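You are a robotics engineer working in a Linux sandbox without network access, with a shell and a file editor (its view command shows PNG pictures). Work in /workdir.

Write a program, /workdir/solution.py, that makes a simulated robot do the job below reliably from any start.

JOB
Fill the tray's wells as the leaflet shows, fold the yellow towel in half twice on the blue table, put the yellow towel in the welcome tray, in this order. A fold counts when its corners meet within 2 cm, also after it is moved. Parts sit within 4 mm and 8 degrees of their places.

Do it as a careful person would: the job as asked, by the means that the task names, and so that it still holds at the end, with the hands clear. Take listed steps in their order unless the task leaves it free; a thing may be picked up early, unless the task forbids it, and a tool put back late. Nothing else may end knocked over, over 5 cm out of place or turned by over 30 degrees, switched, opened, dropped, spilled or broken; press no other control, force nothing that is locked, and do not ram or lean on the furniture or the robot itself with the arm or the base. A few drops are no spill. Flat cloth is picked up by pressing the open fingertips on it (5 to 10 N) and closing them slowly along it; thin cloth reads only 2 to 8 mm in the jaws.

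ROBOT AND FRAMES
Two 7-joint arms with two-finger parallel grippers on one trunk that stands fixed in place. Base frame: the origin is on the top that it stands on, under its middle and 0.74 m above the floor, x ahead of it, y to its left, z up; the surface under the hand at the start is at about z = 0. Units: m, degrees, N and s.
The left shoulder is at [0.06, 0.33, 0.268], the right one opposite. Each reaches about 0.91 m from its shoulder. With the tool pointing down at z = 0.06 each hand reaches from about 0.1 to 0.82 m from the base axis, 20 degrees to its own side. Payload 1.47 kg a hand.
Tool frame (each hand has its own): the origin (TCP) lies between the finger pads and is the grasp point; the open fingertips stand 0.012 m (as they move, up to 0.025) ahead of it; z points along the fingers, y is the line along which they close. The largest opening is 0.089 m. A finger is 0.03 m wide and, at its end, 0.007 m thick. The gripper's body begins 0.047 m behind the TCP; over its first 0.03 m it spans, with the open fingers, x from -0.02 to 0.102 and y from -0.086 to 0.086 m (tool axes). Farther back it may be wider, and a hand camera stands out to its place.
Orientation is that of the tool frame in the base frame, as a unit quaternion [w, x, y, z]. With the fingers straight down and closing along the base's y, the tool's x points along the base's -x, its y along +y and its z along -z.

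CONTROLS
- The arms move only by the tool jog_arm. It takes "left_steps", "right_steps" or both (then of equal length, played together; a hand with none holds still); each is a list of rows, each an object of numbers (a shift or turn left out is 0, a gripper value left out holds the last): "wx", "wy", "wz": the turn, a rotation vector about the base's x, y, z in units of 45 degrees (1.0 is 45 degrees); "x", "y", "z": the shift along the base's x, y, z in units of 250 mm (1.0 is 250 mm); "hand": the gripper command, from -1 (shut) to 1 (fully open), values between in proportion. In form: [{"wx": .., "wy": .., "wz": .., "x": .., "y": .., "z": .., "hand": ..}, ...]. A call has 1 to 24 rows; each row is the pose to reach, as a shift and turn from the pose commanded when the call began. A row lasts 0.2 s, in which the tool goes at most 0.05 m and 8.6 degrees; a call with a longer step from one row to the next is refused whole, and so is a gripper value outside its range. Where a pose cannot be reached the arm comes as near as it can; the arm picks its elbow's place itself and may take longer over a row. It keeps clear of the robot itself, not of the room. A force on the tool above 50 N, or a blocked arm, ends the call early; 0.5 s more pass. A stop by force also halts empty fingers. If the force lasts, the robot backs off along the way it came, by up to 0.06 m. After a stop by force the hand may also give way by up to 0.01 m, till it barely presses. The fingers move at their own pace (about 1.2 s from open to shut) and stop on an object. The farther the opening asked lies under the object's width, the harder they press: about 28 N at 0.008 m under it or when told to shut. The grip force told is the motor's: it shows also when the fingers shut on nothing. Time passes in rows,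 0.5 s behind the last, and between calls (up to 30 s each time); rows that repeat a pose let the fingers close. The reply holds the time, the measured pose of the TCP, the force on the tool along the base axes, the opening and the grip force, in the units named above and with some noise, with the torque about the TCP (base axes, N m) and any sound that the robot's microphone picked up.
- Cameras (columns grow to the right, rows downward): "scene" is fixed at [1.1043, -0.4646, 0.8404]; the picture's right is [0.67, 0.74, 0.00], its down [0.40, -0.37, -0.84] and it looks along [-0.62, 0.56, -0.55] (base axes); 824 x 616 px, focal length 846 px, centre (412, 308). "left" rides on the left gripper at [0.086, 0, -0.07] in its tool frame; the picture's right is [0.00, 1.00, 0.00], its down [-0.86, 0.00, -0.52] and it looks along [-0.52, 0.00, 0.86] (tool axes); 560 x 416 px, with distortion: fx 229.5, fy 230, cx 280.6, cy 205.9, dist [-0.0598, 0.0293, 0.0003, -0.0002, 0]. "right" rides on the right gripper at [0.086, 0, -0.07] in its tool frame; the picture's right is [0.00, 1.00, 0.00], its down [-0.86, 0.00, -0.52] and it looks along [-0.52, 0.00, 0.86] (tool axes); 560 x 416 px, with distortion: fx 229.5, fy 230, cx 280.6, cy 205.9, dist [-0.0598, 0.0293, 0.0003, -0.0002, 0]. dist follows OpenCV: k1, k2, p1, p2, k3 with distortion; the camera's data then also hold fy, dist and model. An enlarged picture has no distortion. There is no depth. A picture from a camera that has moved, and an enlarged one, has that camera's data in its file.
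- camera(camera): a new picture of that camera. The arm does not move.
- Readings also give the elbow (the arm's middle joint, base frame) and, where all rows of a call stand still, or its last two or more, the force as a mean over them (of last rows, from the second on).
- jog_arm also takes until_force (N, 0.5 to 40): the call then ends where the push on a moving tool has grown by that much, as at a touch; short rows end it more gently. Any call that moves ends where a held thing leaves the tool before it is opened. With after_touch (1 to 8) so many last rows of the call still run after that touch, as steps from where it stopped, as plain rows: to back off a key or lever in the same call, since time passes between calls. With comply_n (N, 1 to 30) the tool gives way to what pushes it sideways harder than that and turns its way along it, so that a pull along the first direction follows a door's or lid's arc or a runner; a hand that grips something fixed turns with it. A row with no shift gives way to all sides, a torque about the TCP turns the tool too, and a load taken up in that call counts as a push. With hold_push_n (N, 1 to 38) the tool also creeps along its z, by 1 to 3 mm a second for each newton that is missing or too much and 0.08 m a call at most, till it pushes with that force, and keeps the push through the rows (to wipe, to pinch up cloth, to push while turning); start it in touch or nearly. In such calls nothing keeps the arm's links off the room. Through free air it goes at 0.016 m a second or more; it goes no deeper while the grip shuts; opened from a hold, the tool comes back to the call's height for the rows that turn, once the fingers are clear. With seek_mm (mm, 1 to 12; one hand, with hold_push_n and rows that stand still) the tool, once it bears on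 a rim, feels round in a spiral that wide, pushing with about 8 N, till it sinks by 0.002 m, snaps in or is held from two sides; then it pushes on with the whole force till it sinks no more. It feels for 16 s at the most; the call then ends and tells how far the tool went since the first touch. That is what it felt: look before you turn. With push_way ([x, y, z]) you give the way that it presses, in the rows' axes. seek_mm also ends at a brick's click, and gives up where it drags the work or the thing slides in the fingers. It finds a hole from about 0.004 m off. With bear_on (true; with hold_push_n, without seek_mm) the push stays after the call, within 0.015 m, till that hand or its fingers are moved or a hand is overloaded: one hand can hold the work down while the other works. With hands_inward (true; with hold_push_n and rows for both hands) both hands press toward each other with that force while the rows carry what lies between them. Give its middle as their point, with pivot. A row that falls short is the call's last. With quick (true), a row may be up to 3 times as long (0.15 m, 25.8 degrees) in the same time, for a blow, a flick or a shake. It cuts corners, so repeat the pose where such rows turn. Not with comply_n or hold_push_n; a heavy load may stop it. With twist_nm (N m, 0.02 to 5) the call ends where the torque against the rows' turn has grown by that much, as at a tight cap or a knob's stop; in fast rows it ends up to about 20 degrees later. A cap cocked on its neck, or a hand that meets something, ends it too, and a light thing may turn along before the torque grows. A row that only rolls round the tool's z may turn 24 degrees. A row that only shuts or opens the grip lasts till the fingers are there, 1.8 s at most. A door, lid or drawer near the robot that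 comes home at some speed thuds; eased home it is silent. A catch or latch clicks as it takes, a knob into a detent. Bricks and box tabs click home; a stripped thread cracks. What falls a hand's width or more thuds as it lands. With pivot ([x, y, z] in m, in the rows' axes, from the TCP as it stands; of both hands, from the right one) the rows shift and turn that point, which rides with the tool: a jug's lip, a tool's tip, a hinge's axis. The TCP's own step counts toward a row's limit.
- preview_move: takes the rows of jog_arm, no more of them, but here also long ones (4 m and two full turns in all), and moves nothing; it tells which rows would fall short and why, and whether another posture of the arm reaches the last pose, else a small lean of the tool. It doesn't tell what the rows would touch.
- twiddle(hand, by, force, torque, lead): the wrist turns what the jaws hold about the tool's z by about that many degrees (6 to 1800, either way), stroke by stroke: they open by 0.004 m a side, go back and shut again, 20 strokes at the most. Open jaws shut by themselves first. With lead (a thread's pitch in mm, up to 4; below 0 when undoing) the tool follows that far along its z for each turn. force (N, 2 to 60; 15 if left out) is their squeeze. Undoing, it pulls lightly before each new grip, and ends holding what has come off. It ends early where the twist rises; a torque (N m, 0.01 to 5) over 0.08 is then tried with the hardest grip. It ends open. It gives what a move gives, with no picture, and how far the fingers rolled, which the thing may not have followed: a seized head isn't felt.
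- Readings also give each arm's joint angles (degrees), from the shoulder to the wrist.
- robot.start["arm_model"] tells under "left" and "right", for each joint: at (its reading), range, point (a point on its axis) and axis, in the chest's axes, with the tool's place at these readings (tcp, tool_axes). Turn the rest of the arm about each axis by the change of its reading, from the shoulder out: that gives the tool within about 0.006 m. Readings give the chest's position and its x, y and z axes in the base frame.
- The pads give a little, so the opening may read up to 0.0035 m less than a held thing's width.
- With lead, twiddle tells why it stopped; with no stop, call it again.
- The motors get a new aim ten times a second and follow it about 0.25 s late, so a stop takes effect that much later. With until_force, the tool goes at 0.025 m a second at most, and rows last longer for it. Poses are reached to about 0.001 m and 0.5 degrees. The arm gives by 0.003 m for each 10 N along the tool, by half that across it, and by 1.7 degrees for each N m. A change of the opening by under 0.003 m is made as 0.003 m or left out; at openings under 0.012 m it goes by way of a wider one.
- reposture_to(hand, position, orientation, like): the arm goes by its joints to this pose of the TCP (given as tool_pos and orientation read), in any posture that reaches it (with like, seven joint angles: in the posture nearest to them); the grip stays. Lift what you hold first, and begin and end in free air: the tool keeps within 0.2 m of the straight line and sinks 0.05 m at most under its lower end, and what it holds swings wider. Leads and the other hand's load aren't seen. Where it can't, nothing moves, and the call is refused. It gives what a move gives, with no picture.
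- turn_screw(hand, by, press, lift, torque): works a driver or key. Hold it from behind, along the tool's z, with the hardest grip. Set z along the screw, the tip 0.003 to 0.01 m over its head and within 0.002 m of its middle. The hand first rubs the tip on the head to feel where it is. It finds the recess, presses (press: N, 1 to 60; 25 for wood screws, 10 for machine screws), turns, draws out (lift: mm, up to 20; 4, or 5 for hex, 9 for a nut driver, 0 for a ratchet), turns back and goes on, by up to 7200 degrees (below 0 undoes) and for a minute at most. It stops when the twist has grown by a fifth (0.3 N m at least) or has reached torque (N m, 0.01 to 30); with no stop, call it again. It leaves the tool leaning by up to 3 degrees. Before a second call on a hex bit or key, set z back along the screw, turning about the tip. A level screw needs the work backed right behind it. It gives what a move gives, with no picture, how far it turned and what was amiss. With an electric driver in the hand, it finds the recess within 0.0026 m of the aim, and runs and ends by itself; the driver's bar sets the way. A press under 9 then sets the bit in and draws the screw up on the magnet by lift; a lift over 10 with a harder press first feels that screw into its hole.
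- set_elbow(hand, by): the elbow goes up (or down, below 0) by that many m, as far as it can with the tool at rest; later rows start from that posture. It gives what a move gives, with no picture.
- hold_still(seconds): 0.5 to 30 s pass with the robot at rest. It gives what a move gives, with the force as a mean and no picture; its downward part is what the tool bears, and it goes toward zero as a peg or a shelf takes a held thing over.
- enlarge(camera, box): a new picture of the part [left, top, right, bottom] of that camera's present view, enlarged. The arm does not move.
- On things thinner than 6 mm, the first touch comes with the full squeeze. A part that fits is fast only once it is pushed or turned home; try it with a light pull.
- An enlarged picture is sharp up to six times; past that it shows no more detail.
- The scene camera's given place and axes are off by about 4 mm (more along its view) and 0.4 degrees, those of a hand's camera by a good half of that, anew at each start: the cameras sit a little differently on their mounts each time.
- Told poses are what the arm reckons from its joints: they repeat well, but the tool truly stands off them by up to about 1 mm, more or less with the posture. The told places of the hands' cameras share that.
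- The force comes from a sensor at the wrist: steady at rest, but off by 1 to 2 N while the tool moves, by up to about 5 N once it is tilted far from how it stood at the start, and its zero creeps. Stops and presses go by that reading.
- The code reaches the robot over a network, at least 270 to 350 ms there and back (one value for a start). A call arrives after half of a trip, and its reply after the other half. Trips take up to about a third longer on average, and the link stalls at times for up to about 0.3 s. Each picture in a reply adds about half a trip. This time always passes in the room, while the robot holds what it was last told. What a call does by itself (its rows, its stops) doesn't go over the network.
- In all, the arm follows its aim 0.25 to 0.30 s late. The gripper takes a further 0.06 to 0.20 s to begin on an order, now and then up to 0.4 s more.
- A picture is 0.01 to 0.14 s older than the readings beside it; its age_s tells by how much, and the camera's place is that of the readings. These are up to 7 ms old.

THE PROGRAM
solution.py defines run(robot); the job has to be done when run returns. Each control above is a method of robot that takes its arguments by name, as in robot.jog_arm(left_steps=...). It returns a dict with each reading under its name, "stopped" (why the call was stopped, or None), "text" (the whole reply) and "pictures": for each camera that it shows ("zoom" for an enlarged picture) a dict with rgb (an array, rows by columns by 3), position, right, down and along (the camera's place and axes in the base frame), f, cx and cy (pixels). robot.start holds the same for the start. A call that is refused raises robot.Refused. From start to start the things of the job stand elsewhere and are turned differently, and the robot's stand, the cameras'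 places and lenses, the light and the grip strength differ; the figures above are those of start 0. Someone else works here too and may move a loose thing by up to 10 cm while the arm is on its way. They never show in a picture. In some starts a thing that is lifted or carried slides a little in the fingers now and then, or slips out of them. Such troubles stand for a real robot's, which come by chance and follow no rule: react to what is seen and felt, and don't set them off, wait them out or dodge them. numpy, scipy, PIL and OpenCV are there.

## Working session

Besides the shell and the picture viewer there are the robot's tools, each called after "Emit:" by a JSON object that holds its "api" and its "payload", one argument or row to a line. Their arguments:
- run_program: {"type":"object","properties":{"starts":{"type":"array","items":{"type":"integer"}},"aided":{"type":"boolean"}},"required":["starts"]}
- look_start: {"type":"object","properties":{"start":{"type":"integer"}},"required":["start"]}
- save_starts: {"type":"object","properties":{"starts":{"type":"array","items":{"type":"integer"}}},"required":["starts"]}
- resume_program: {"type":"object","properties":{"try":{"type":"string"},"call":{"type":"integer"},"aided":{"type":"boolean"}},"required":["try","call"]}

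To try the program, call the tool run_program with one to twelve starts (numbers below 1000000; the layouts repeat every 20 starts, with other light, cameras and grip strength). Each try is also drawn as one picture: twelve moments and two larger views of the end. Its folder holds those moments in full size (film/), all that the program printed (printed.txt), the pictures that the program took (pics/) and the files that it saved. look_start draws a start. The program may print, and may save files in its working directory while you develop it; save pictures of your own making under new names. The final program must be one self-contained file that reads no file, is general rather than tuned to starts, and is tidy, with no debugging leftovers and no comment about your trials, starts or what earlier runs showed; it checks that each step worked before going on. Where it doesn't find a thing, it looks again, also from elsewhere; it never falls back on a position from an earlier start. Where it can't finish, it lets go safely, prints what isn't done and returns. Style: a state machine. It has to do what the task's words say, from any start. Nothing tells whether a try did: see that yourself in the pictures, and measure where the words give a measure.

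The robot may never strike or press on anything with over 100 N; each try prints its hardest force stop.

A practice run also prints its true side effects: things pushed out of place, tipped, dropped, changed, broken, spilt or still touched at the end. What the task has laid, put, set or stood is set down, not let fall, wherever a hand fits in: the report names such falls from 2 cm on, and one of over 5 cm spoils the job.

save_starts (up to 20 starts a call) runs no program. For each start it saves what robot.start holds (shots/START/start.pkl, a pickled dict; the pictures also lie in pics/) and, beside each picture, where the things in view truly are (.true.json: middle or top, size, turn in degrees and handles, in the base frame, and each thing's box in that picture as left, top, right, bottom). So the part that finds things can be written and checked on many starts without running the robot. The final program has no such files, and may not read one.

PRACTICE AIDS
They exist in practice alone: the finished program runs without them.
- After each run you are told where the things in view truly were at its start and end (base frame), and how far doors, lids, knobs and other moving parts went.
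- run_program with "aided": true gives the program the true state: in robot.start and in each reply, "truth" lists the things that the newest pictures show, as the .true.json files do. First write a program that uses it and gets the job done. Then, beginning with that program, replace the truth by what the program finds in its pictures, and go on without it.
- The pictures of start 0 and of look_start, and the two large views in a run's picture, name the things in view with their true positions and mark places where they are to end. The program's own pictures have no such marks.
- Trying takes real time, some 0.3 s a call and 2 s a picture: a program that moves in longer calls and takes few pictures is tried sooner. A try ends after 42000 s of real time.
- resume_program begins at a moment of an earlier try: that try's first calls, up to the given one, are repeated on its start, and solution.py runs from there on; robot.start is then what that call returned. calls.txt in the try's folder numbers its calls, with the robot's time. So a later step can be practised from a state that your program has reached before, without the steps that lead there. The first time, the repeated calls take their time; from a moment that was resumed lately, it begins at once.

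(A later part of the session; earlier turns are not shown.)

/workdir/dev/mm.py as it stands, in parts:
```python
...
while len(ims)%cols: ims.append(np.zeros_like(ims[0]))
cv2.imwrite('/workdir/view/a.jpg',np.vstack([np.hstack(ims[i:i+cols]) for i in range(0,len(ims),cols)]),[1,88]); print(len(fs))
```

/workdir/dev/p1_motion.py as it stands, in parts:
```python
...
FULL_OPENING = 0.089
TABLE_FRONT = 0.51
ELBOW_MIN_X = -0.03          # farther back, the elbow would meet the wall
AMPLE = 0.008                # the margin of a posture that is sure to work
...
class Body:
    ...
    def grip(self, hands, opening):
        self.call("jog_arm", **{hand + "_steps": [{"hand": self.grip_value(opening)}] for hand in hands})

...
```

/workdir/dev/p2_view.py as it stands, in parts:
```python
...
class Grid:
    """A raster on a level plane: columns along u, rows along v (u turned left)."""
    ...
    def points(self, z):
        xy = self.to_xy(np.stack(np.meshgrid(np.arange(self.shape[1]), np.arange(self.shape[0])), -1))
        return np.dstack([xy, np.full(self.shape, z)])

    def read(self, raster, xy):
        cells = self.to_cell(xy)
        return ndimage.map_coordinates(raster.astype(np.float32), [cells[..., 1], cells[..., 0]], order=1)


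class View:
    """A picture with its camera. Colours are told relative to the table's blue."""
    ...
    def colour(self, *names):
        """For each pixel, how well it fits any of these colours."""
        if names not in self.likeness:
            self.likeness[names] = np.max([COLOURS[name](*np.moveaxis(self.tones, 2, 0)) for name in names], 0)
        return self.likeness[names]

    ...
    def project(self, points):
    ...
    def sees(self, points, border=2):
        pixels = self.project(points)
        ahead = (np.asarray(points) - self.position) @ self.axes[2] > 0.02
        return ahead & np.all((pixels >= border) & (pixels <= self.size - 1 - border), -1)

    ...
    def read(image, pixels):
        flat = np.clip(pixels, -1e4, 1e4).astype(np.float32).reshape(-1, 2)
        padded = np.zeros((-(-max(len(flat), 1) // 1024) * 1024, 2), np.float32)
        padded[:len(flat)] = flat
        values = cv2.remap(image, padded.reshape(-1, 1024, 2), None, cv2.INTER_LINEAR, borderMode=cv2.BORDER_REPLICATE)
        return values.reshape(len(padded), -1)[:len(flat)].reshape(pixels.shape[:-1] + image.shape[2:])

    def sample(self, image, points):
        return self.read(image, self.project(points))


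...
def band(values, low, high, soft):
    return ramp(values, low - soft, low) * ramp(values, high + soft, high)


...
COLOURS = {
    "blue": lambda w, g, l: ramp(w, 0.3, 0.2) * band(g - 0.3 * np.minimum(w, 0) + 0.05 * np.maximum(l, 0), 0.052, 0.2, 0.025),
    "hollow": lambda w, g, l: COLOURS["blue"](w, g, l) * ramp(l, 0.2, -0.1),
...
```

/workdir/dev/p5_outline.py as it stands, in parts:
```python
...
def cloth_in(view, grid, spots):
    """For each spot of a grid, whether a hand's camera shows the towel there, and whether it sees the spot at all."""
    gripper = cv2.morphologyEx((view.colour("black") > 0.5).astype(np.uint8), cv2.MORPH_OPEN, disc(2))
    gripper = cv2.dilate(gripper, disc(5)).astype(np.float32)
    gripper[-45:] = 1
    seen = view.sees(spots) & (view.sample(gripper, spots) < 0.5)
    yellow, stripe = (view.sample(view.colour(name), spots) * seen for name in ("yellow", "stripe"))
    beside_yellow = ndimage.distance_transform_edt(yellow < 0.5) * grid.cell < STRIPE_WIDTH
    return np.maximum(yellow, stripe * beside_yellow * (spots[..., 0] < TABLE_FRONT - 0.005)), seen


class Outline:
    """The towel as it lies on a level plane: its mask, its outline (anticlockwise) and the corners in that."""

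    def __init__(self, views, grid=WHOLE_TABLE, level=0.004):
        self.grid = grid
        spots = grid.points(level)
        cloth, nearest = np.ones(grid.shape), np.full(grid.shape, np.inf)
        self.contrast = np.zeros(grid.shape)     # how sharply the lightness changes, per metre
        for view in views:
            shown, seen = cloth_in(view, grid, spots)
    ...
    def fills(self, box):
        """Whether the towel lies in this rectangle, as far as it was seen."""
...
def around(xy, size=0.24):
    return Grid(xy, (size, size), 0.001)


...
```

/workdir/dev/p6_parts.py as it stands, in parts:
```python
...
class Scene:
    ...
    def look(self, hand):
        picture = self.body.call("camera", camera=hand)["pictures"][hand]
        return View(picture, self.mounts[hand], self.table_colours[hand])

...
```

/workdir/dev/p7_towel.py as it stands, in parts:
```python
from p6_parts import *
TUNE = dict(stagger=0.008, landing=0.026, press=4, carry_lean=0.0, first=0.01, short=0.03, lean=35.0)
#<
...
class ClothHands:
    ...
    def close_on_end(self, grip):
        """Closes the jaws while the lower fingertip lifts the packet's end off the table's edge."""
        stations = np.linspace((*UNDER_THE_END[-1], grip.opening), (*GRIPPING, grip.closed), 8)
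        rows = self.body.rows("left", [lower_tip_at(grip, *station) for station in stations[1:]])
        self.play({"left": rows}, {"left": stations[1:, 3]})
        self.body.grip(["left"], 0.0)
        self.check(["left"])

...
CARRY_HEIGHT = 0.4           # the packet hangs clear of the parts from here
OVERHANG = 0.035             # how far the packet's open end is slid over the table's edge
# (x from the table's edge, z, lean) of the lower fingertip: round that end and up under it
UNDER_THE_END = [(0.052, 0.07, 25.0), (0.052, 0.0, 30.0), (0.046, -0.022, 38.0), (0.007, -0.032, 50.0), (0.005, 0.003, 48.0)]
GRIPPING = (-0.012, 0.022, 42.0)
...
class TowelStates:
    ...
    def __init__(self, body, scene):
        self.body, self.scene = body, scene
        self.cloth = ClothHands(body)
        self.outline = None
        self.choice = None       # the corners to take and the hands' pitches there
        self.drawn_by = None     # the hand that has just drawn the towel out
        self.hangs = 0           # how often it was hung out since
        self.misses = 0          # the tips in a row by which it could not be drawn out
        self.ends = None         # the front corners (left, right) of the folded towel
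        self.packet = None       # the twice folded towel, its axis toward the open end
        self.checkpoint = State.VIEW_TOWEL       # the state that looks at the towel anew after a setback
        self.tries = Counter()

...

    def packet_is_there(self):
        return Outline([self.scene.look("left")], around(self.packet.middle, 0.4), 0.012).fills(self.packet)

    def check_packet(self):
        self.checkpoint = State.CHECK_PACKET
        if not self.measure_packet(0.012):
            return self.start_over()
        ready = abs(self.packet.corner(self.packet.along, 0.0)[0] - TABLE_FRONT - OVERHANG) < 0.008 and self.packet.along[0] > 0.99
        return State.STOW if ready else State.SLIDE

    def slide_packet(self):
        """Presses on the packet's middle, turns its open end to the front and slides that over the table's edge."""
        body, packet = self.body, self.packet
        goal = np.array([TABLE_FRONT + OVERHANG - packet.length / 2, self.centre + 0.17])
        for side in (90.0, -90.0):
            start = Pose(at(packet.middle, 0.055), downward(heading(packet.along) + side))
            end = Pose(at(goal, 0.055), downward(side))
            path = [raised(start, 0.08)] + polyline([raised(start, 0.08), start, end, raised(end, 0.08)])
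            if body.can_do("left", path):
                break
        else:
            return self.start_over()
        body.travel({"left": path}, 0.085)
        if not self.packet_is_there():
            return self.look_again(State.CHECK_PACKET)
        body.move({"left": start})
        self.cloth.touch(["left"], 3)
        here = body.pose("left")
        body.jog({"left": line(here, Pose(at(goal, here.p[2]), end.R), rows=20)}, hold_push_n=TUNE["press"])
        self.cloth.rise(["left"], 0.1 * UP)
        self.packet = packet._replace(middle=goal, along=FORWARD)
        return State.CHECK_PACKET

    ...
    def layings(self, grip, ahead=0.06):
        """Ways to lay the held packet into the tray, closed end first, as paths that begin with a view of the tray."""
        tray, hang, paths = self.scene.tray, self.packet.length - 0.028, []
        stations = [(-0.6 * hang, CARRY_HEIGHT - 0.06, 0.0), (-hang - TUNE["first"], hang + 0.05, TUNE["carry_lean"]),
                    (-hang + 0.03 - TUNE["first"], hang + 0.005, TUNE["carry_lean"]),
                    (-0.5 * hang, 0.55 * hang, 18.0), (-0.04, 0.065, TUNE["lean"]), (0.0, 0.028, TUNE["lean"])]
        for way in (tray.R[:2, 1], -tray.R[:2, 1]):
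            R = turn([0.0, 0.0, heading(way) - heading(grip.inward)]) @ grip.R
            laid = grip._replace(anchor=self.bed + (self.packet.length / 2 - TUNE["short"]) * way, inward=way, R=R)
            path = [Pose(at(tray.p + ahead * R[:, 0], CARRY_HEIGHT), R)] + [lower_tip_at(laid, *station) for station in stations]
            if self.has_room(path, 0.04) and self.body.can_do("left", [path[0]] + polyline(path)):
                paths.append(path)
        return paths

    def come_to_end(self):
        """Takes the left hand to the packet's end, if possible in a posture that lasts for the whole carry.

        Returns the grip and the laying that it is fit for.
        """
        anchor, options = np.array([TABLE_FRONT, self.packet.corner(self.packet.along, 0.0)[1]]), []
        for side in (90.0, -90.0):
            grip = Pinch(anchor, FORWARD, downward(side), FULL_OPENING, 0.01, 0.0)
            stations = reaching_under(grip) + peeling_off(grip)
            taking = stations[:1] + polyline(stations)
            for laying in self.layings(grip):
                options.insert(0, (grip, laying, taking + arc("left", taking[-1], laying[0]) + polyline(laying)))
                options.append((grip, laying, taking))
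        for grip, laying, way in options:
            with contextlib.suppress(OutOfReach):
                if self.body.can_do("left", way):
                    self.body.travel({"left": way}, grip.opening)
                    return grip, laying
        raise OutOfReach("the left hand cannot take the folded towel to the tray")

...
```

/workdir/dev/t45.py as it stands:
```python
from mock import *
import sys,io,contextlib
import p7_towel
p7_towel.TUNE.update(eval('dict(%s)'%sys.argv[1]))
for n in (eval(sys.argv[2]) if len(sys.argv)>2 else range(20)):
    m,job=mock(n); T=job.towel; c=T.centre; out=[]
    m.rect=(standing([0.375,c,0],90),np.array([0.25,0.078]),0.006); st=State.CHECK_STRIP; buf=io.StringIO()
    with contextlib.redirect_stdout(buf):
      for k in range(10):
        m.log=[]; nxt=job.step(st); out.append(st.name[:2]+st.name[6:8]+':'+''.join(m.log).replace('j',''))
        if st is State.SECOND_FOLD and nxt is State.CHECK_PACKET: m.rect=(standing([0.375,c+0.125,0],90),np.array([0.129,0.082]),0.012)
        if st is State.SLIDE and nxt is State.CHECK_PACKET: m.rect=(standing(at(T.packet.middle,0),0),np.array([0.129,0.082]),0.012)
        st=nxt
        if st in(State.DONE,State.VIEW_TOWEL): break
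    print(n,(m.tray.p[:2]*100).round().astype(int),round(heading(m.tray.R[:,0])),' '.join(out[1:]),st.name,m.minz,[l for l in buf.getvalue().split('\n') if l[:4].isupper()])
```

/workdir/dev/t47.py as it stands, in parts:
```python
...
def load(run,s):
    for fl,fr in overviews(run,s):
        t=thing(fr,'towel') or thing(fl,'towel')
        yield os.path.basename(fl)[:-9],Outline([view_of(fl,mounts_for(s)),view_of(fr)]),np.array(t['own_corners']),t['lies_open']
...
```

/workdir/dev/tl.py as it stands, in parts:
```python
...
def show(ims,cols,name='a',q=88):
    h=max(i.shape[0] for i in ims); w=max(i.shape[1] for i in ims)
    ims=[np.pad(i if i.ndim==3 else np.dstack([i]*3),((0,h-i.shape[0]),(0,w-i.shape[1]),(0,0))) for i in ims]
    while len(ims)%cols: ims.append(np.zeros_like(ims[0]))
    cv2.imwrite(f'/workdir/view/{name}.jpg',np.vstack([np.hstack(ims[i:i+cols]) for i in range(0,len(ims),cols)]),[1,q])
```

```bash
cd /workdir; cat dev/p6_parts.py
```

```text
from p5_outline import *
#<
# ----------------------------------------------------------------------------
# What is known of the table
# ----------------------------------------------------------------------------

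SURE = 0.42                  # the merit from which a part counts as found
STILL_THERE = 0.3            # the same for a part that is where it was last seen


class State(enum.Enum):
    SURVEY = "survey"
    CHOOSE = "choose_part"
    SEARCH = "search_part"
    TAKE = "take_part"
    SEAT = "seat_part"
    SET_DOWN = "set_part_down"
    CHECK_WELLS = "check_wells"
    VIEW_TOWEL = "view_towel"
    SPREAD = "spread_towel"
    DRAW_OUT = "draw_towel_out"
    FIRST_FOLD = "make_first_fold"
    CHECK_STRIP = "check_strip"
    SECOND_FOLD = "make_second_fold"
    CHECK_PACKET = "check_packet"
    SLIDE = "slide_packet"
    STOW = "stow_packet"
    CHECK_STOWED = "check_stowed"
    RECOVER = "recover"
    DONE = "done"


class GiveUp(Exception):
    """The job cannot be finished."""


def lookout(y, x=0.43, z=0.32, yaw=0.0, pitch=-15.0):
    return Pose(np.array([x, y, z]), downward(yaw, pitch))


def spots_around(middle, size, cell):
    return Grid(middle, size, cell).points(0.0).reshape(-1, 3)


def levelled(pose):
    return standing(at(pose.p, 0.0), heading(pose.R[:, 0]))


def apart(a, b):
    return float(np.linalg.norm(a.p[:2] - b.p[:2]))


def aligned(part, pose, old):
    """The pose, turned about the part's own axis to the look-alike that is nearest to an old pose."""
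    turns = pose.R @ turn(np.outer(np.arange(0.0, 360.0, 1.0 if part.is_round else part.step), UP))
    return Pose(pose.p, turns[np.einsum("kij,ij->k", turns, old.R).argmax()])


class Scene:
    """The hands' cameras, and where they last showed the tray, the parts and the heaped towel."""

    def __init__(self, body, start):
        self.body = body
        self.mounts, self.table_colours = {}, {}
        for hand in HANDS:
            view = View(start["pictures"][hand])
            tool = Pose(np.array(start[hand + "_tool_pos"]), orientation_of(start[hand + "_orientation"]))
            shift, support = find_mount(view, tool, start[hand + "_opening"])
            self.mounts[hand] = np.concatenate([shift * (support > 0.6), np.zeros(3)])
            self.table_colours[hand] = view.table_colour
        self.tray = None
        self.places = {}         # the poses of the loose parts
        self.seated = []         # the parts in their wells
        self.heap = np.zeros((0, 4))

    def look(self, hand):
        picture = self.body.call("camera", camera=hand)["pictures"][hand]
        return View(picture, self.mounts[hand], self.table_colours[hand])

    def park(self, hand):
        if not self.body.is_parked(hand):
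            self.body.travel({hand: [PARKED[hand]]})

    def look_from(self, hand, pose):
        """A picture from this pose, with the other arm out of the way; None if the arm cannot get there."""
        try:
            self.park(OTHER[hand])
            self.body.travel({hand: [pose]})
        except OutOfReach:
            return None
        return self.look(hand)

    def empty(self):
        return [part for part in PARTS if part not in self.seated]

    def in_wells(self):
        return [(part, seat(part, self.tray)) for part in self.seated]

    def pillars(self, but, heap=True):
        """Upright cylinders that cover the other parts and the towel."""
        things = [(part, pose) for part, pose in [*self.places.items(), *self.in_wells()] if part is not but]
        clear = np.full(len(self.heap), heap)
        for pose in self.places.values():
            clear &= np.linalg.norm(self.heap[:, :2] - pose.p[:2], axis=1) > 0.04
        return np.vstack([[[*SHOULDER["left"], 0.05, 0.3]], self.heap[clear], *(part.pillars(pose) for part, pose in things)])

    def find_near(self, part, views, pose, reach):
        """The part's pose within this reach of where it was, or None."""
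        spots = spots_around(placed(pose, part.middle), (2 * reach,) * 2, 0.004 if reach < 0.03 else 0.008)
        found, merit = find_part(part, views, spots, fallen=not is_upright(pose))
        return aligned(part, found, pose) if merit > (STILL_THERE if reach < 0.03 else SURE) else None

    def find_again(self, part, views):
        pose = self.places[part]
        return self.find_near(part, views, pose, 0.012) or self.find_near(part, views, pose, 0.125)

    def neighbours_moved(self, view, spot, but):
        """Looks anew at the loose parts round a spot. True if one of them is not where it was."""
        moved = False
        for part, pose in list(self.places.items()):
            if part is not but and apart(pose, spot) < 0.19 and is_upright(pose):
                found = self.find_again(part, [view])
                if found and apart(found, pose) > 0.012 and part_merit(part, [view], found) > 1.4 * SURE:
                    self.places[part], moved = found, True
        return moved

    def see_tray(self, view, held=()):
        """Finds the tray in this picture. True if it is there."""
        in_the_way = [*held, *self.in_wells()]
        tray = find_tray(view, self.empty(), in_the_way, self.tray)
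        if tray is None and self.tray is not None and self.empty():
            tray = find_tray(view, self.empty(), in_the_way)
        if tray is not None:
            self.tray = levelled(tray)
        return tray is not None

    def seek_tray(self, held=lambda: ()):
        """Looks for the tray from several places. True if it is found."""
        for pose in (PARKED["left"], lookout(0.45, 0.4), lookout(0.72, 0.38, yaw=30.0), lookout(0.6, 0.3, pitch=0.0),
                     lookout(0.58, 0.5, 0.42)):
            view = self.look_from("left", pose)
            if view and self.see_tray(view, held()):
                return True
        return False

    def views_of_wells(self):
        """Pictures from over the row of wells, taken one by one as they are asked for."""
        row = placed(self.tray, [WELL_ROW, 0.0, 0.0])
        square = heading(self.tray.R[:, 0])
        yaws = sorted((square, square + 180.0), key=lambda yaw: abs(wrap(yaw - azimuth("left", row))))
        for yaw in [yaws[0], yaws[0] + 50.0, yaws[1], yaws[0] - 50.0]:
            view = self.look_from("left", lookout(row[1], row[0], 0.23, yaw, 0.0))
            if view:
                yield view

    def inspect_wells(self, parts):
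        """What each of these parts' wells shows, from up to three sides."""
        shown = dict.fromkeys(parts)
        for view in itertools.islice(self.views_of_wells(), 3):
            for part in parts:
                if shown[part] != "part":
                    shown[part] = well_shows(part, view, self.tray) or shown[part]
            if all(what == "part" for what in shown.values()):
                break
        return shown


# ----------------------------------------------------------------------------
# States: filling the wells
# ----------------------------------------------------------------------------

PART_SPOTS = spots_around((0.24, 0.0), (0.54, 0.92), 0.008)
TABLE_SPOTS = spots_around((0.18, 0.25), (0.66, 1.44), 0.008)
SEARCH_PLACES = [("left", lookout(0.1)), ("right", lookout(-0.15)), ("left", lookout(0.36)), ("left", PARKED["left"]),
                 ("left", lookout(0.72, 0.38, yaw=30.0)), ("right", lookout(-0.36)),
                 ("left", lookout(0.08, 0.28, yaw=-30.0, pitch=-25.0)), ("right", lookout(-0.08, 0.28, yaw=30.0, pitch=-25.0))]


class PartStates:
    """The states that put the parts into their wells."""

    def __init__(self, body, scene):
        self.body, self.scene = body, scene
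        self.carry = None        # the planned carry
        self.holding = False
        self.least_hang = 0.0    # how far the held part's foot was under the TCP when it was taken
        self.wanted = None       # the part to search for
        self.lost_at = {}        # where each part was last seen or held
        self.second_views = {}   # an earlier picture of each fallen part
        self.failed = []         # (hand, tool pose) of holds that did not work
        self.tries = Counter()

    def survey(self):
        body, scene = self.body, self.scene
        body.travel({"left": [PARKED["left"]], "right": [lookout(-0.12)]}, FULL_OPENING)
        over_tray, views = scene.look("left"), [scene.look("right")]
        body.travel({"left": [lookout(0.22)], "right": [PARKED["right"]]})
        views.append(scene.look("left"))
        scene.heap = Outline(views).pillars()
        for part in scene.empty():
            pose, merit = find_part(part, views, PART_SPOTS)
            if merit > SURE:
                scene.places[part] = pose
        if not (scene.see_tray(over_tray) or scene.seek_tray()):
            raise GiveUp("the tray was not found")
        return State.CHOOSE

    def shunned(self, hand, tool):
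        return any(hand == other and np.linalg.norm(tool.p - pose.p) < 0.02 and np.linalg.norm(turn_between(tool.R, pose.R)) < 25
                   for other, pose in self.failed)

    def plan(self, part, aside=False):
        scene = self.scene
        for heap, spare in ((True, AMPLE), (True, 0.0), (False, 0.0)):
            carry = plan_carry(self.body, part, scene.places[part], scene.tray, scene.pillars(part, heap), self.shunned, spare, aside)
            if carry:
                return carry
        return None

    def choose_part(self):
        """Plans the next carry: the leaflet's next part, or a neighbour that is in its way."""
        scene = self.scene
        if not scene.empty():
            return State.CHECK_WELLS
        part = scene.empty()[0]
        self.tries[part] += 1
        if self.tries[part] > 16:
            raise GiveUp(f"the {part.name} could not be put into its well")
        unseen = [other for other in scene.empty() if other not in scene.places and not self.tries[other, "search"]]
        if part not in scene.places or unseen:
            self.wanted = unseen[0] if unseen else part
            return State.SEARCH
        self.carry = self.plan(part)
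        for other in sorted(scene.places, key=lambda other: apart(scene.places[other], scene.places[part]))[1:3]:
            if self.carry is None and apart(scene.places[other], scene.places[part]) < 0.14:
                self.carry = self.plan(other, aside=True)
        if self.carry is None:
            self.failed = self.failed[len(self.failed) // 2 + 1:]
            return self.lose(part)
        return State.TAKE

    def lose(self, part):
        """Forgets where the part is."""
        if part in self.scene.places:
            self.lost_at[part] = self.scene.places.pop(part)
        self.second_views.pop(part, None)
        return State.CHOOSE

    def search_part(self):
        """Looks for a part, standing or fallen, from more and more places."""
        part, scene = self.wanted, self.scene
        self.tries[part, "search"] += 1
        near = self.lost_at.get(part, lookout(0.0))
        if apart(near, seat(part, scene.tray)) < 0.06 and scene.inspect_wells([part])[part] == "part":
            scene.seated.append(part)
            return State.CHOOSE
        places = sorted(SEARCH_PLACES, key=lambda place: apart(place[1], near))
        if part in self.lost_at:
            hand = "left" if near.p[1] > 0.0 else "right"
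            places.insert(0, (hand, Pose(at(near.p, 0.28), downward(azimuth(hand, near.p), -5.0))))
        doubtful = []
        for hand, pose in places:
            view = scene.look_from(hand, pose)
            if view is None:
                continue
            found, merit = find_part(part, [view], TABLE_SPOTS[np.linalg.norm(TABLE_SPOTS - at(pose.p, 0.0), axis=1) < 0.5], True)
            if merit > 1.4 * SURE and self.confirm(part, found, view):
                return State.CHOOSE
            if 0.5 * SURE < merit <= 1.4 * SURE:
                doubtful.append((merit, found, view))
        for _, found, view in sorted(doubtful, key=lambda entry: -entry[0])[:3]:
            if self.confirm(part, found, view):
                return State.CHOOSE
        if self.tries[part, "search"] > 1 and part is scene.empty()[0]:
            raise GiveUp(f"the {part.name} was not found")
        return State.CHOOSE

    def confirm(self, part, pose, first_view):
        """Takes a closer look at what may be the part. True if it is."""
        scene, middle = self.scene, placed(pose, part.middle)
        hand = "left" if middle[1] > 0.0 else "right"
        outward = azimuth(hand, middle)
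        for yaw, ahead in ((outward + 40.0, 0.04), (outward - 40.0, 0.04), (outward, 0.13)):
            view = scene.look_from(hand, Pose(at(middle[:2] + ahead * direction(yaw), 0.2), downward(yaw, -10.0)))
            if view:
                found, merit = find_part(part, [first_view, view], spots_around(middle, (0.1, 0.1), 0.006), True)
                if merit > SURE:
                    scene.places[part], self.second_views[part] = found, view
                return merit > SURE
        return False

    def come_over_part(self, tool):
        """Goes over the part, if possible in a posture that lasts for the whole carry."""
        carry = self.carry
        if carry.direct:
            try:
                return self.body.travel({carry.hand: carry_path(carry.hand, tool, compose(carry.goal, carry.hold))},
                                        open_for(carry.width))
            except OutOfReach:
                pass
        return self.body.travel({carry.hand: pick_path(tool)}, open_for(carry.width))

    def take_part(self):
        body, scene = self.body, self.scene
        part, hand, hold, width = self.carry[:4]
        planned = scene.places[part]
        scene.park(OTHER[hand])
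        self.failed.append((hand, compose(planned, hold)))
        self.come_over_part(compose(planned, hold))
        view = scene.look(hand)
        pose = scene.find_again(part, [view] if is_upright(planned) else [view, self.second_views.get(part, view)])
        if pose is None:
            return self.lose(part)
        scene.places[part] = pose
        tool = compose(pose, hold)
        crowded = scene.neighbours_moved(view, pose, part) and hand_room(tool, open_for(width), scene.pillars(part)) < 0.002
        if crowded or apart(pose, planned) > 0.015 or np.linalg.norm(turn_between(pose.R, planned.R)) > 20:
            self.failed.pop()
            return State.CHOOSE

        tool = raised(tool, max(0.0, 0.002 - tip_height(tool)))
        body.move({hand: raised(tool, CLEAR_HEIGHT - 0.015 - tip_height(tool))})
        if body.move({hand: tool}, until_force=6) and body.pose(hand).p[2] > tool.p[2] + 0.005:
            raise Setback(f"the fingers met something over the {part.name}")
        body.grip([hand], width - 0.006)
        if not -0.0047 < body.opening(hand) - width < 0.004:
            raise Setback(f"the jaws did not close on the {part.name}")
        self.holding = True
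        self.failed.pop()
        self.carry = self.carry._replace(hold=compose(inverse(pose), body.pose(hand)))
        self.least_hang = self.carry.hold.p[2]
        self.lose(part)
        body.jog({hand: line(tool, raised(tool, 0.03), 0.0075) + line(raised(tool, 0.03), over(tool, 0.0), 0.025)})
        self.check_grip()
        return State.SEAT if self.carry.into_well else State.SET_DOWN

    def still_holds(self):
        return self.holding and self.body.opening(self.carry.hand) > self.carry.width - 0.0052

    def check_grip(self):
        if not self.still_holds():
            raise Setback(f"the {self.carry.part.name} is no longer in the jaws")

    def held_pose(self):
        return compose(self.body.pose(self.carry.hand), inverse(self.carry.hold))

    def see_hold(self, felt=False):
        """A new picture from the carrying hand; it tells how the part now sits in the jaws."""
        part, hand = self.carry[:2]
        self.check_grip()
        view, tool = self.scene.look(hand), self.body.pose(hand)
        pose = part_in_hand(part, view, tool, self.carry.hold, felt)
        if pose is not None:
            self.carry = self.carry._replace(hold=compose(inverse(pose), tool))
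        return view

    def highest_foot(self):
        """How high the held part's foot can be at most, since it can only have slid down."""
        return self.body.pose(self.carry.hand).p[2] - self.least_hang

    def lower_part(self, goal, above):
        """Lowers the held part from this height over a pose till it touches."""
        hand, tool = self.carry.hand, compose(goal, self.carry.hold)
        try:
            self.body.move({hand: raised(tool, above)}, step=0.02)
            self.body.move({hand: raised(tool, -0.012)}, until_force=3)
        except OutOfReach:
            self.failed.append((hand, tool))
            raise
        self.check_grip()

    def let_go(self, spare):
        body, hand = self.body, self.carry.hand
        body.grip([hand], min(self.carry.width + spare, FULL_OPENING))
        self.holding = False
        tool = body.pose(hand)
        body.move({hand: over(tool, tip_height(tool))}, step=0.025)

    def other_well_goal(self):
        """A pose in the well for the part as it is held now, or None."""
        part, hand, hold, width = self.carry[:4]
        goals = well_goals(part, self.scene.tray, hold, width, self.scene.pillars(part))
        return next((goal for goal in goals if not self.shunned(hand, compose(goal, hold))
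                     and self.body.can_do(hand, set_path(compose(goal, hold)))), None)

    def come_over_well(self):
        """Takes the held part over its well, wherever the tray now is. False if that cannot be done."""
        body, scene = self.body, self.scene
        part, hand = self.carry[:2]
        planned_for, goal = scene.tray, self.carry.goal
        for _ in range(5):
            if goal is None or apart(scene.tray, planned_for) > 0.015:
                planned_for, goal = scene.tray, self.other_well_goal()
                if goal is None:
                    return False
            try:
                body.travel({hand: set_path(compose(goal, self.carry.hold))})
            except OutOfReach:
                self.failed.append((hand, compose(goal, self.carry.hold)))
                goal = None
                continue
            view = self.see_hold()
            if not (scene.see_tray(view, [(part, self.held_pose())]) or scene.seek_tray(lambda: [(part, self.held_pose())])):
                return False
            if apart(scene.tray, planned_for) <= 0.015 and apart(self.held_pose(), goal) < 0.04:
                self.carry = self.carry._replace(goal=compose(scene.tray, compose(inverse(planned_for), goal)))
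                return True
        return False

    def aim_at_well(self, spin, felt):
        """Where the held part has to go, from one picture of both it and its well; None if the well is not seen there."""
        scene, part = self.scene, self.carry.part
        view = self.see_hold(felt)
        in_the_way = [(part, self.held_pose()), *scene.in_wells()]
        tray, support = tray_by_wells(view, scene.tray, scene.empty()[:2], in_the_way, 0.003)
        if support < 0.45:
            return None
        scene.tray = levelled(tray)
        return compose(tray, spin)

    def seat_part(self):
        body, scene = self.body, self.scene
        part, hand = self.carry[:2]
        depth = WELL_TOP - TRAY_FLOOR
        if not self.come_over_well():
            return State.SET_DOWN
        goal, spin = self.carry.goal, compose(inverse(scene.tray), self.carry.goal)
        if hand_room(compose(goal, self.carry.hold), self.carry.width + 0.012, scene.pillars(part)) < -0.002:
            return State.SET_DOWN
        body.move({hand: raised(compose(goal, self.carry.hold), depth + 0.015)}, step=0.025)
        on_rim = False
        for attempt in range(4):
            aim = self.aim_at_well(spin, felt=on_rim)
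            if aim is None and self.tries[part, "well"] < 2:
                self.tries[part, "well"] += 1
                body.move({hand: over(body.pose(hand), self.held_pose().p[2])})
                return State.SEAT
            goal = aim or goal
            self.lower_part(goal, depth + 0.012)
            foot = self.held_pose().p[2]
            on_rim = -0.005 < self.highest_foot() - WELL_TOP < 0.02
            if on_rim:
                felt = raised(self.held_pose(), WELL_TOP - foot)
                self.carry = self.carry._replace(hold=compose(inverse(felt), body.pose(hand)))
                if attempt > 0:
                    body.call("jog_arm", **{hand + "_steps": [{"z": 0.0}] * 3}, hold_push_n=8, seek_mm=4, push_way=[0, 0, -1])
            elif TRAY_FLOOR + 0.004 < foot < WELL_TOP:
                body.move({hand: body.shifted(hand, (TRAY_FLOOR - foot - 0.004) * UP)}, until_force=7)
            foot = self.held_pose().p[2]
            if self.highest_foot() < WELL_TOP - 0.006 and foot < TRAY_FLOOR + 0.012:
                self.check_grip()
                self.let_go(0.012)
                scene.seated.append(part)
                if well_shows(part, scene.look(hand), scene.tray) != "part":
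                    self.verify([part])
                return State.CHOOSE
            body.move({hand: body.shifted(hand, (WELL_TOP + 0.015 - foot) * UP)}, step=0.02)
        body.move({hand: over(body.pose(hand), self.held_pose().p[2])})
        return State.SET_DOWN

    def verify(self, parts):
        """Parts that were felt to sink into their wells are searched for again if a well shows empty."""
        for part, shown in self.scene.inspect_wells(parts).items():
            if shown == "nothing":
                self.scene.seated.remove(part)
                self.lost_at[part] = seat(part, self.scene.tray)

    def set_part_down(self):
        """Stands the held part on a free place of the table."""
        body, scene = self.body, self.scene
        part, hand = self.carry[:2]
        goal = None if self.carry.into_well else self.carry.goal
        for _ in range(3):
            if goal is None:
                goals = table_goals(self.carry.hold, hand, scene.pillars(part))
                goal = next((goal for goal in goals if body.can_do(hand, set_path(compose(goal, self.carry.hold)))), None)
                if goal is None:
                    raise Setback(f"there is no place to stand the {part.name}")
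            body.travel({hand: set_path(compose(goal, self.carry.hold))})
            moved = scene.neighbours_moved(self.see_hold(), goal, part)
            if not moved or pillar_gaps(goal.p, scene.pillars(part)) > 0.06:
                break
            goal = None
        else:
            raise Setback(f"the place for the {part.name} is not free")
        self.lower_part(goal, 0.025)
        if self.held_pose().p[2] > 0.02:
            raise Setback(f"the {part.name} met something over the table")
        scene.places[part] = levelled(self.held_pose())
        self.let_go(SPARE_OPENING)
        return State.CHOOSE

    def check_wells(self):
        if not self.scene.seek_tray():
            raise GiveUp("the tray was not found again")
        self.verify(PARTS)
        return State.CHOOSE if self.scene.empty() else State.VIEW_TOWEL

    def recover(self):
        """After a setback: a part that is still held is stood on the table; else the hand lets go and rises."""
        body = self.body
        body.call("hold_still", seconds=0.5)
        if self.carry is None:
            return State.CHOOSE if self.scene.tray else State.SURVEY
        part, hand = self.carry[:2]
        if self.still_holds():
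            self.tries[part, "stuck"] += 1
            if self.tries[part, "stuck"] <= 3:
                body.move({hand: over(body.pose(hand), min(self.held_pose().p[2], CLEAR_HEIGHT))})
                self.carry = self.carry._replace(into_well=True)
                return State.SET_DOWN
            body.move({hand: body.shifted(hand, -self.held_pose().p[2] * UP)}, until_force=3)
        if self.holding:
            self.lost_at[part] = self.held_pose()
        if self.holding or tip_height(body.pose(hand)) < CLEAR_HEIGHT - 0.02:
            body.grip([hand], open_for(self.carry.width))
            self.holding = False
            body.move({hand: over(body.pose(hand), min(tip_height(body.pose(hand)), CLEAR_HEIGHT - 0.02))})
            self.lose(part)
        return State.CHOOSE
```

```bash
cd /workdir; cp dev/p7_towel.py dev/bak/p7_towel_f.py; python3 - <<'EOF'
import re
p='dev/p1_motion.py'; s=open(p).read(); s=s.replace('TABLE_FRONT = 0.51\n','TABLE_FRONT = 0.52           # roughly; it is measured where it matters\n'); open(p,'w').write(s)
p='dev/p5_outline.py'; s=open(p).read(); s=s.replace('TABLE_FRONT - 0.005','TABLE_FRONT - 0.015')
s=s.replace('''class Outline:
''','''def table_front(view, y):
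    """The x of the table's front edge near this y, from a camera over the table; None if it does not show."""
    spots = Grid((TABLE_FRONT, y), (0.08, 0.6), 0.001).points(0.0)[::8]
    on_table = view.sample(view.colour("table"), spots) > 0.5
    rows = on_table[view.sees(spots, 8).all(1) & on_table[:, :12].all(1) & ~on_table[:, -12:].any(1)]
    if len(rows) < 8:
        return None
    low, middle, high = np.percentile(rows.sum(1), [25, 50, 75])
    return spots[0, 0, 0] + 0.001 * middle if high - low < 5 else None


class Outline:
''')
open(p,'w').write(s)
p='dev/p2_view.py'; s=open(p).read()
s=s.replace('''    "blue": lambda''','''    "table": lambda w, g, l: band(w, -0.2, 0.14, 0.06) * band(g, -0.05, 0.05, 0.03),
    "blue": lambda''')
open(p,'w').write(s)
EOF
cat > dev/t57.py <<'EOF'
from p5_outline import *
import glob,json,os,collections
res=collections.defaultdict(list)
for d in sorted(glob.glob('/workdir/runs/04[3-6]*')+glob.glob('/workdir/runs/03[5-9]*')):
    k=0
    for f in sorted(glob.glob(d+'/pics/*_left.json')):
        j=json.load(open(f)); p=j['position']
        if not(0.3<p[0]<0.58 and p[2]<0.27 and abs(j['right'][0])>0.8 and p[1]<0.45): continue
        j['rgb']=cv2.imread(f[:-4]+'png')[...,::-1].copy(); x=table_front(View(j),p[1]); res[d.split('/')[-1]].append(None if x is None else round(x*1000)); k+=1
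        if k>5: break
for k,v in res.items(): print(k,v)
EOF
cd dev; python3 t57.py
```

```text
037_start12 [None, 521, 521, 522]
037_start13 [519, 518, 517, 517, 517]
037_start2 [None, 521, 517]
037_start4 [517]
037_start6 [517]
037_start7 [None, None, 519]
037_start8 [520]
037_start9 [None]
044_start21 [523]
044_start29 [519, None, 515]
045_start22 [None, None, 518, None, 516]
045_start24 [522, 523, 522, 522]
045_start25 [None]
045_start32 [None]
045_start35 [None, None, 519]
046_start13 [524]
```

```bash
cd /workdir/dev; cat > t57.py <<'EOF'
from p5_outline import *
import glob,json,os,collections
ims=[]
for d in sorted(glob.glob('/workdir/runs/04[3-6]*')+glob.glob('/workdir/runs/03[5-9]*')):
    k=0
    for f in sorted(glob.glob(d+'/pics/*_left.json')):
        j=json.load(open(f)); p=j['position']
        if not(0.3<p[0]<0.58 and p[2]<0.27 and abs(j['right'][0])>0.8 and p[1]<0.45): continue
        im=cv2.imread(f[:-4]+'png'); j['rgb']=im[...,::-1].copy(); v=View(j); x=table_front(v,p[1]); k+=1
        if x is None or abs(x-0.52)>0.0035:
            m=v.colour('table')>0.5; im[m]=im[m]*0.6+[0,100,0]
            for y in np.arange(-0.5,0.8,0.02):
                q=np.array([0.52,y,0.])
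                if v.sees(q): cv2.circle(im,tuple(v.project(q).round().astype(int).tolist()),1,(0,0,255),-1)
            cv2.putText(im,d[-11:]+' %s'%x,(4,20),0,0.7,(0,0,255),2); ims.append(cv2.resize(im,(420,312),interpolation=cv2.INTER_AREA))
        if k>5: break
ims=ims[:12]
while len(ims)%4: ims.append(ims[0]*0)
cv2.imwrite('/workdir/view/a.jpg',np.vstack([np.hstack(ims[i:i+4]) for i in range(0,len(ims),4)]))
EOF
python3 t57.py
```

```text
(no output)
```

View /workdir/view/a.jpg

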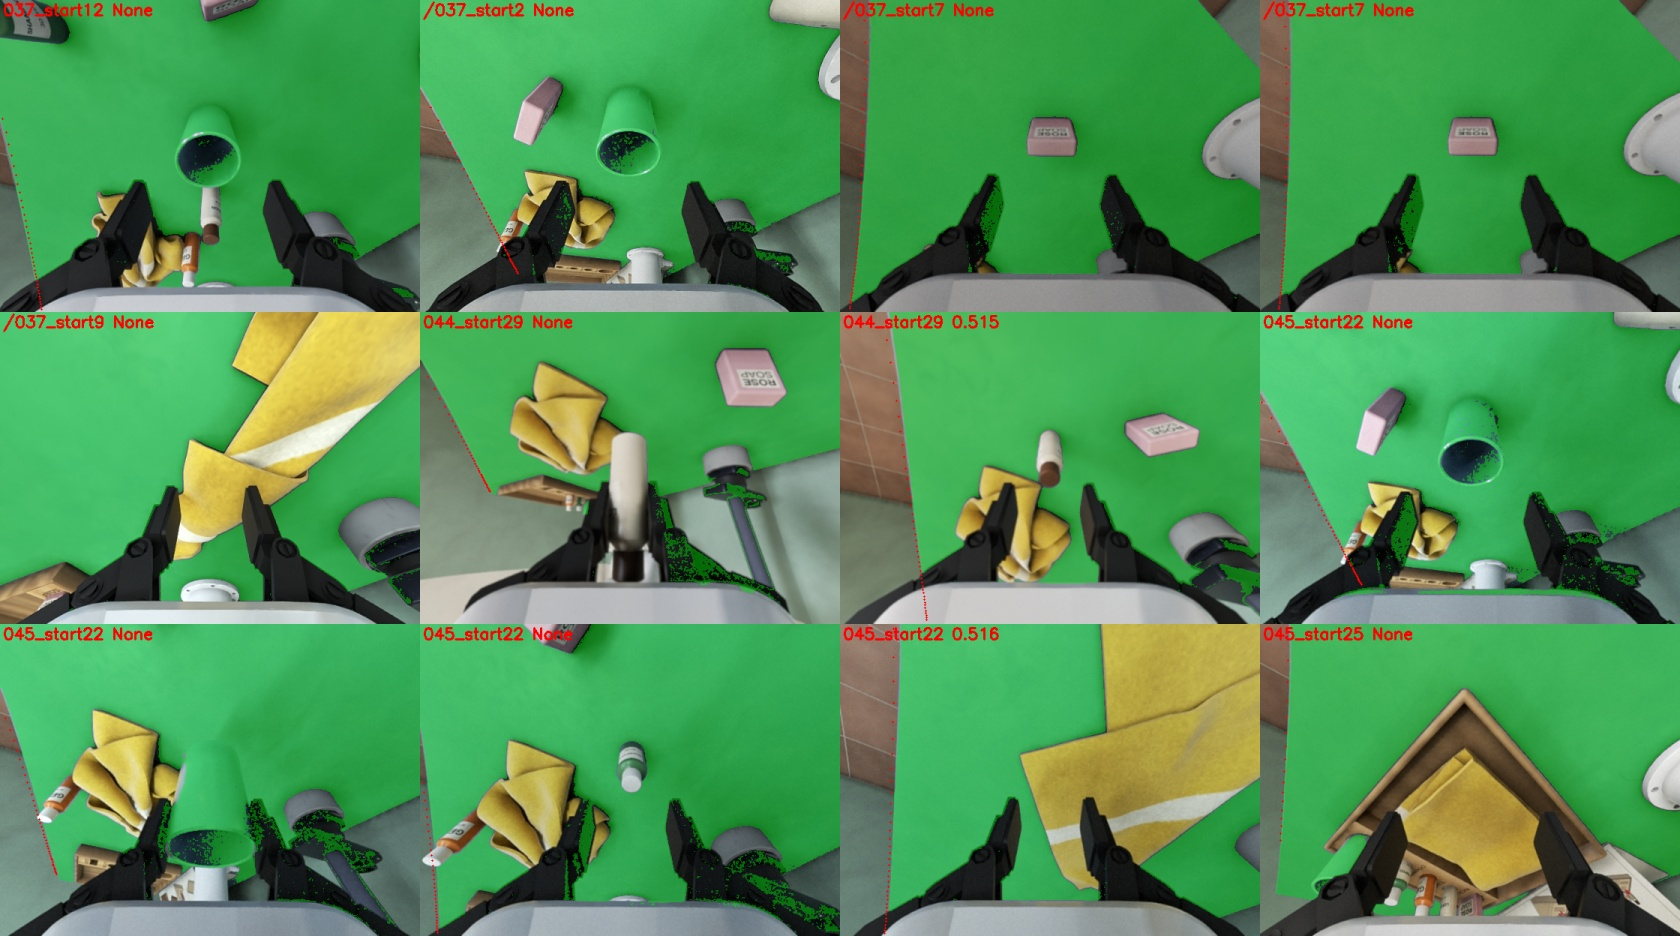

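```bash
cd /workdir/dev; python3 - <<'EOF'
p='p7_towel.py'; s=open(p).read()
s=s.replace('carry_lean=0.0, first=0.01, short=0.03, lean=35.0)','grip=42.0, carry_lean=42.0, mid=42.0, lean=42.0, first=-0.005, short=0.03)')
s=s.replace('OVERHANG = 0.035 ','OVERHANG = 0.033 ')
s=s.replace('(0.007, -0.032, 50.0), (0.005, 0.003, 48.0)]','(0.01, -0.032, 50.0), (0.008, 0.003, 48.0)]')
s=s.replace('(*GRIPPING, grip.closed), 8)','(*GRIPPING[:2], TUNE["grip"], grip.closed), 8)')
s=s.replace('''        self.packet = None       # the twice folded towel, its axis toward the open end
''','''        self.packet = None       # the twice folded towel, its axis toward the open end
        self.front = TABLE_FRONT
''')
s=s.replace('''    def packet_is_there(self):
        return Outline([self.scene.look("left")], around(self.packet.middle, 0.4), 0.012).fills(self.packet)
''','''    def all_as_planned(self):
        """Whether a new picture shows the packet and the table's edge where they are taken to be."""
        view = self.scene.look("left")
        front = table_front(view, self.packet.middle[1])
        if front and abs(front - self.front) > 0.012:
            self.front = front
            return False
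        return Outline([view], around(self.packet.middle, 0.4), 0.012).fills(self.packet)
''')
s=s.replace('self.packet_is_there()','self.all_as_planned()')
s=s.replace('[0] - TABLE_FRONT - OVERHANG)','[0] - self.front - OVERHANG)').replace('np.array([TABLE_FRONT + OVERHANG','np.array([self.front + OVERHANG').replace('np.array([TABLE_FRONT, self.packet','np.array([self.front, self.packet')
s=s.replace('[(-0.6 * hang, CARRY_HEIGHT - 0.06, 0.0),','[(-0.6 * hang, CARRY_HEIGHT - 0.06, TUNE["carry_lean"] / 2),')
s=s.replace('(-0.5 * hang, 0.55 * hang, 18.0)','(-0.5 * hang, 0.55 * hang, TUNE["mid"])')
open(p,'w').write(s)
EOF
time python3 t45.py "" 2>&1 | cut -c1-200
```

```text
0 [23 63] -168 SE_F: CHPA: SL: CHPA: ST:RR CHST: DONE [0.23, 0.4] []
1 [24 68] 78 SE_F: CHPA: SL: CHPA: ST:R CHST: DONE [0.23] []
2 [28 59] 89 SE_F: CHPA: SL:R CHPA: ST:RR CHST: DONE [0.23, 0.23, 0.4] []
3 [28 71] 125 SE_F: CHPA: SL: CHPA: ST:RR CHST:RR DONE [0.38, 0.38, 0.25, 0.25] []
4 [27 62] -23 SE_F: CHPA: SL: CHPA: ST:RR CHST: DONE [0.38, 0.37] []
5 [25 59] -104 SE_F: CHPA: SL: CHPA: ST:RR CHST: DONE [0.23, 0.4] []
6 [24 63] 163 SE_F: CHPA: SL:R CHPA: ST:RR CHST: DONE [0.2, 0.23, 0.4] []
7 [26 71] -23 SE_F: CHPA: SL: CHPA: ST:RR CHST:RR DONE [0.38, 0.37, 0.26, 0.26] []
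8 [26 59] 16 SE_F: CHPA: SL:R CHPA: ST:RR CHST: DONE [0.2, 0.23, 0.4] []
9 [27 60] 64 SE_F: CHPA: SL: CHPA: ST:RR CHST: DONE [0.23, 0.4] []
10 [31 49] -172 SE_F: CHPA: SL:R CHPA: ST:RR CHST: DONE [0.21, 0.22, 0.4] []
11 [28 67] 71 SE_F: CHPA: SL: CHPA: ST:R CHST: DONE [0.23] []
12 [24 60] -11 SE_F: CHPA: SL: CHPA: ST:RR CHST:R DONE [0.37, 0.38, 0.26] []
13 [27 70] 8 SE_F: CHPA: SL: CHPA: ST:RR CHST: DONE [0.23, 0.4] []
14 [29 63] 66 SE_F: CHPA: SL:R CHPA: ST:R CHST: DONE [0.2, 0.23] []
15 [27 62] -125 SE_F: CHPA: SL: CHPA: ST:RR CHST: DONE [0.37, 0.38] []
16 [24 66] -13 SE_F: CHPA: SL: CHPA: ST:RR CHST: DONE [0.39, 0.37] []
17 [24 61] 14 SE_F: CHPA: SL: CHPA: ST:RR CHST: DONE [0.37, 0.38] []
18 [27 59] -77 SE_F: CHPA: SL: CHPA: ST:RR CHST:R DONE [0.37, 0.38, 0.26] []
19 [26 62] -120 SE_F: CHPA: SL: CHPA: ST:RRR CHST: DONE [0.39, 0.36, 0.39] []
real	1m5.191s
user	1m2.722s
sys	0m2.835s
```

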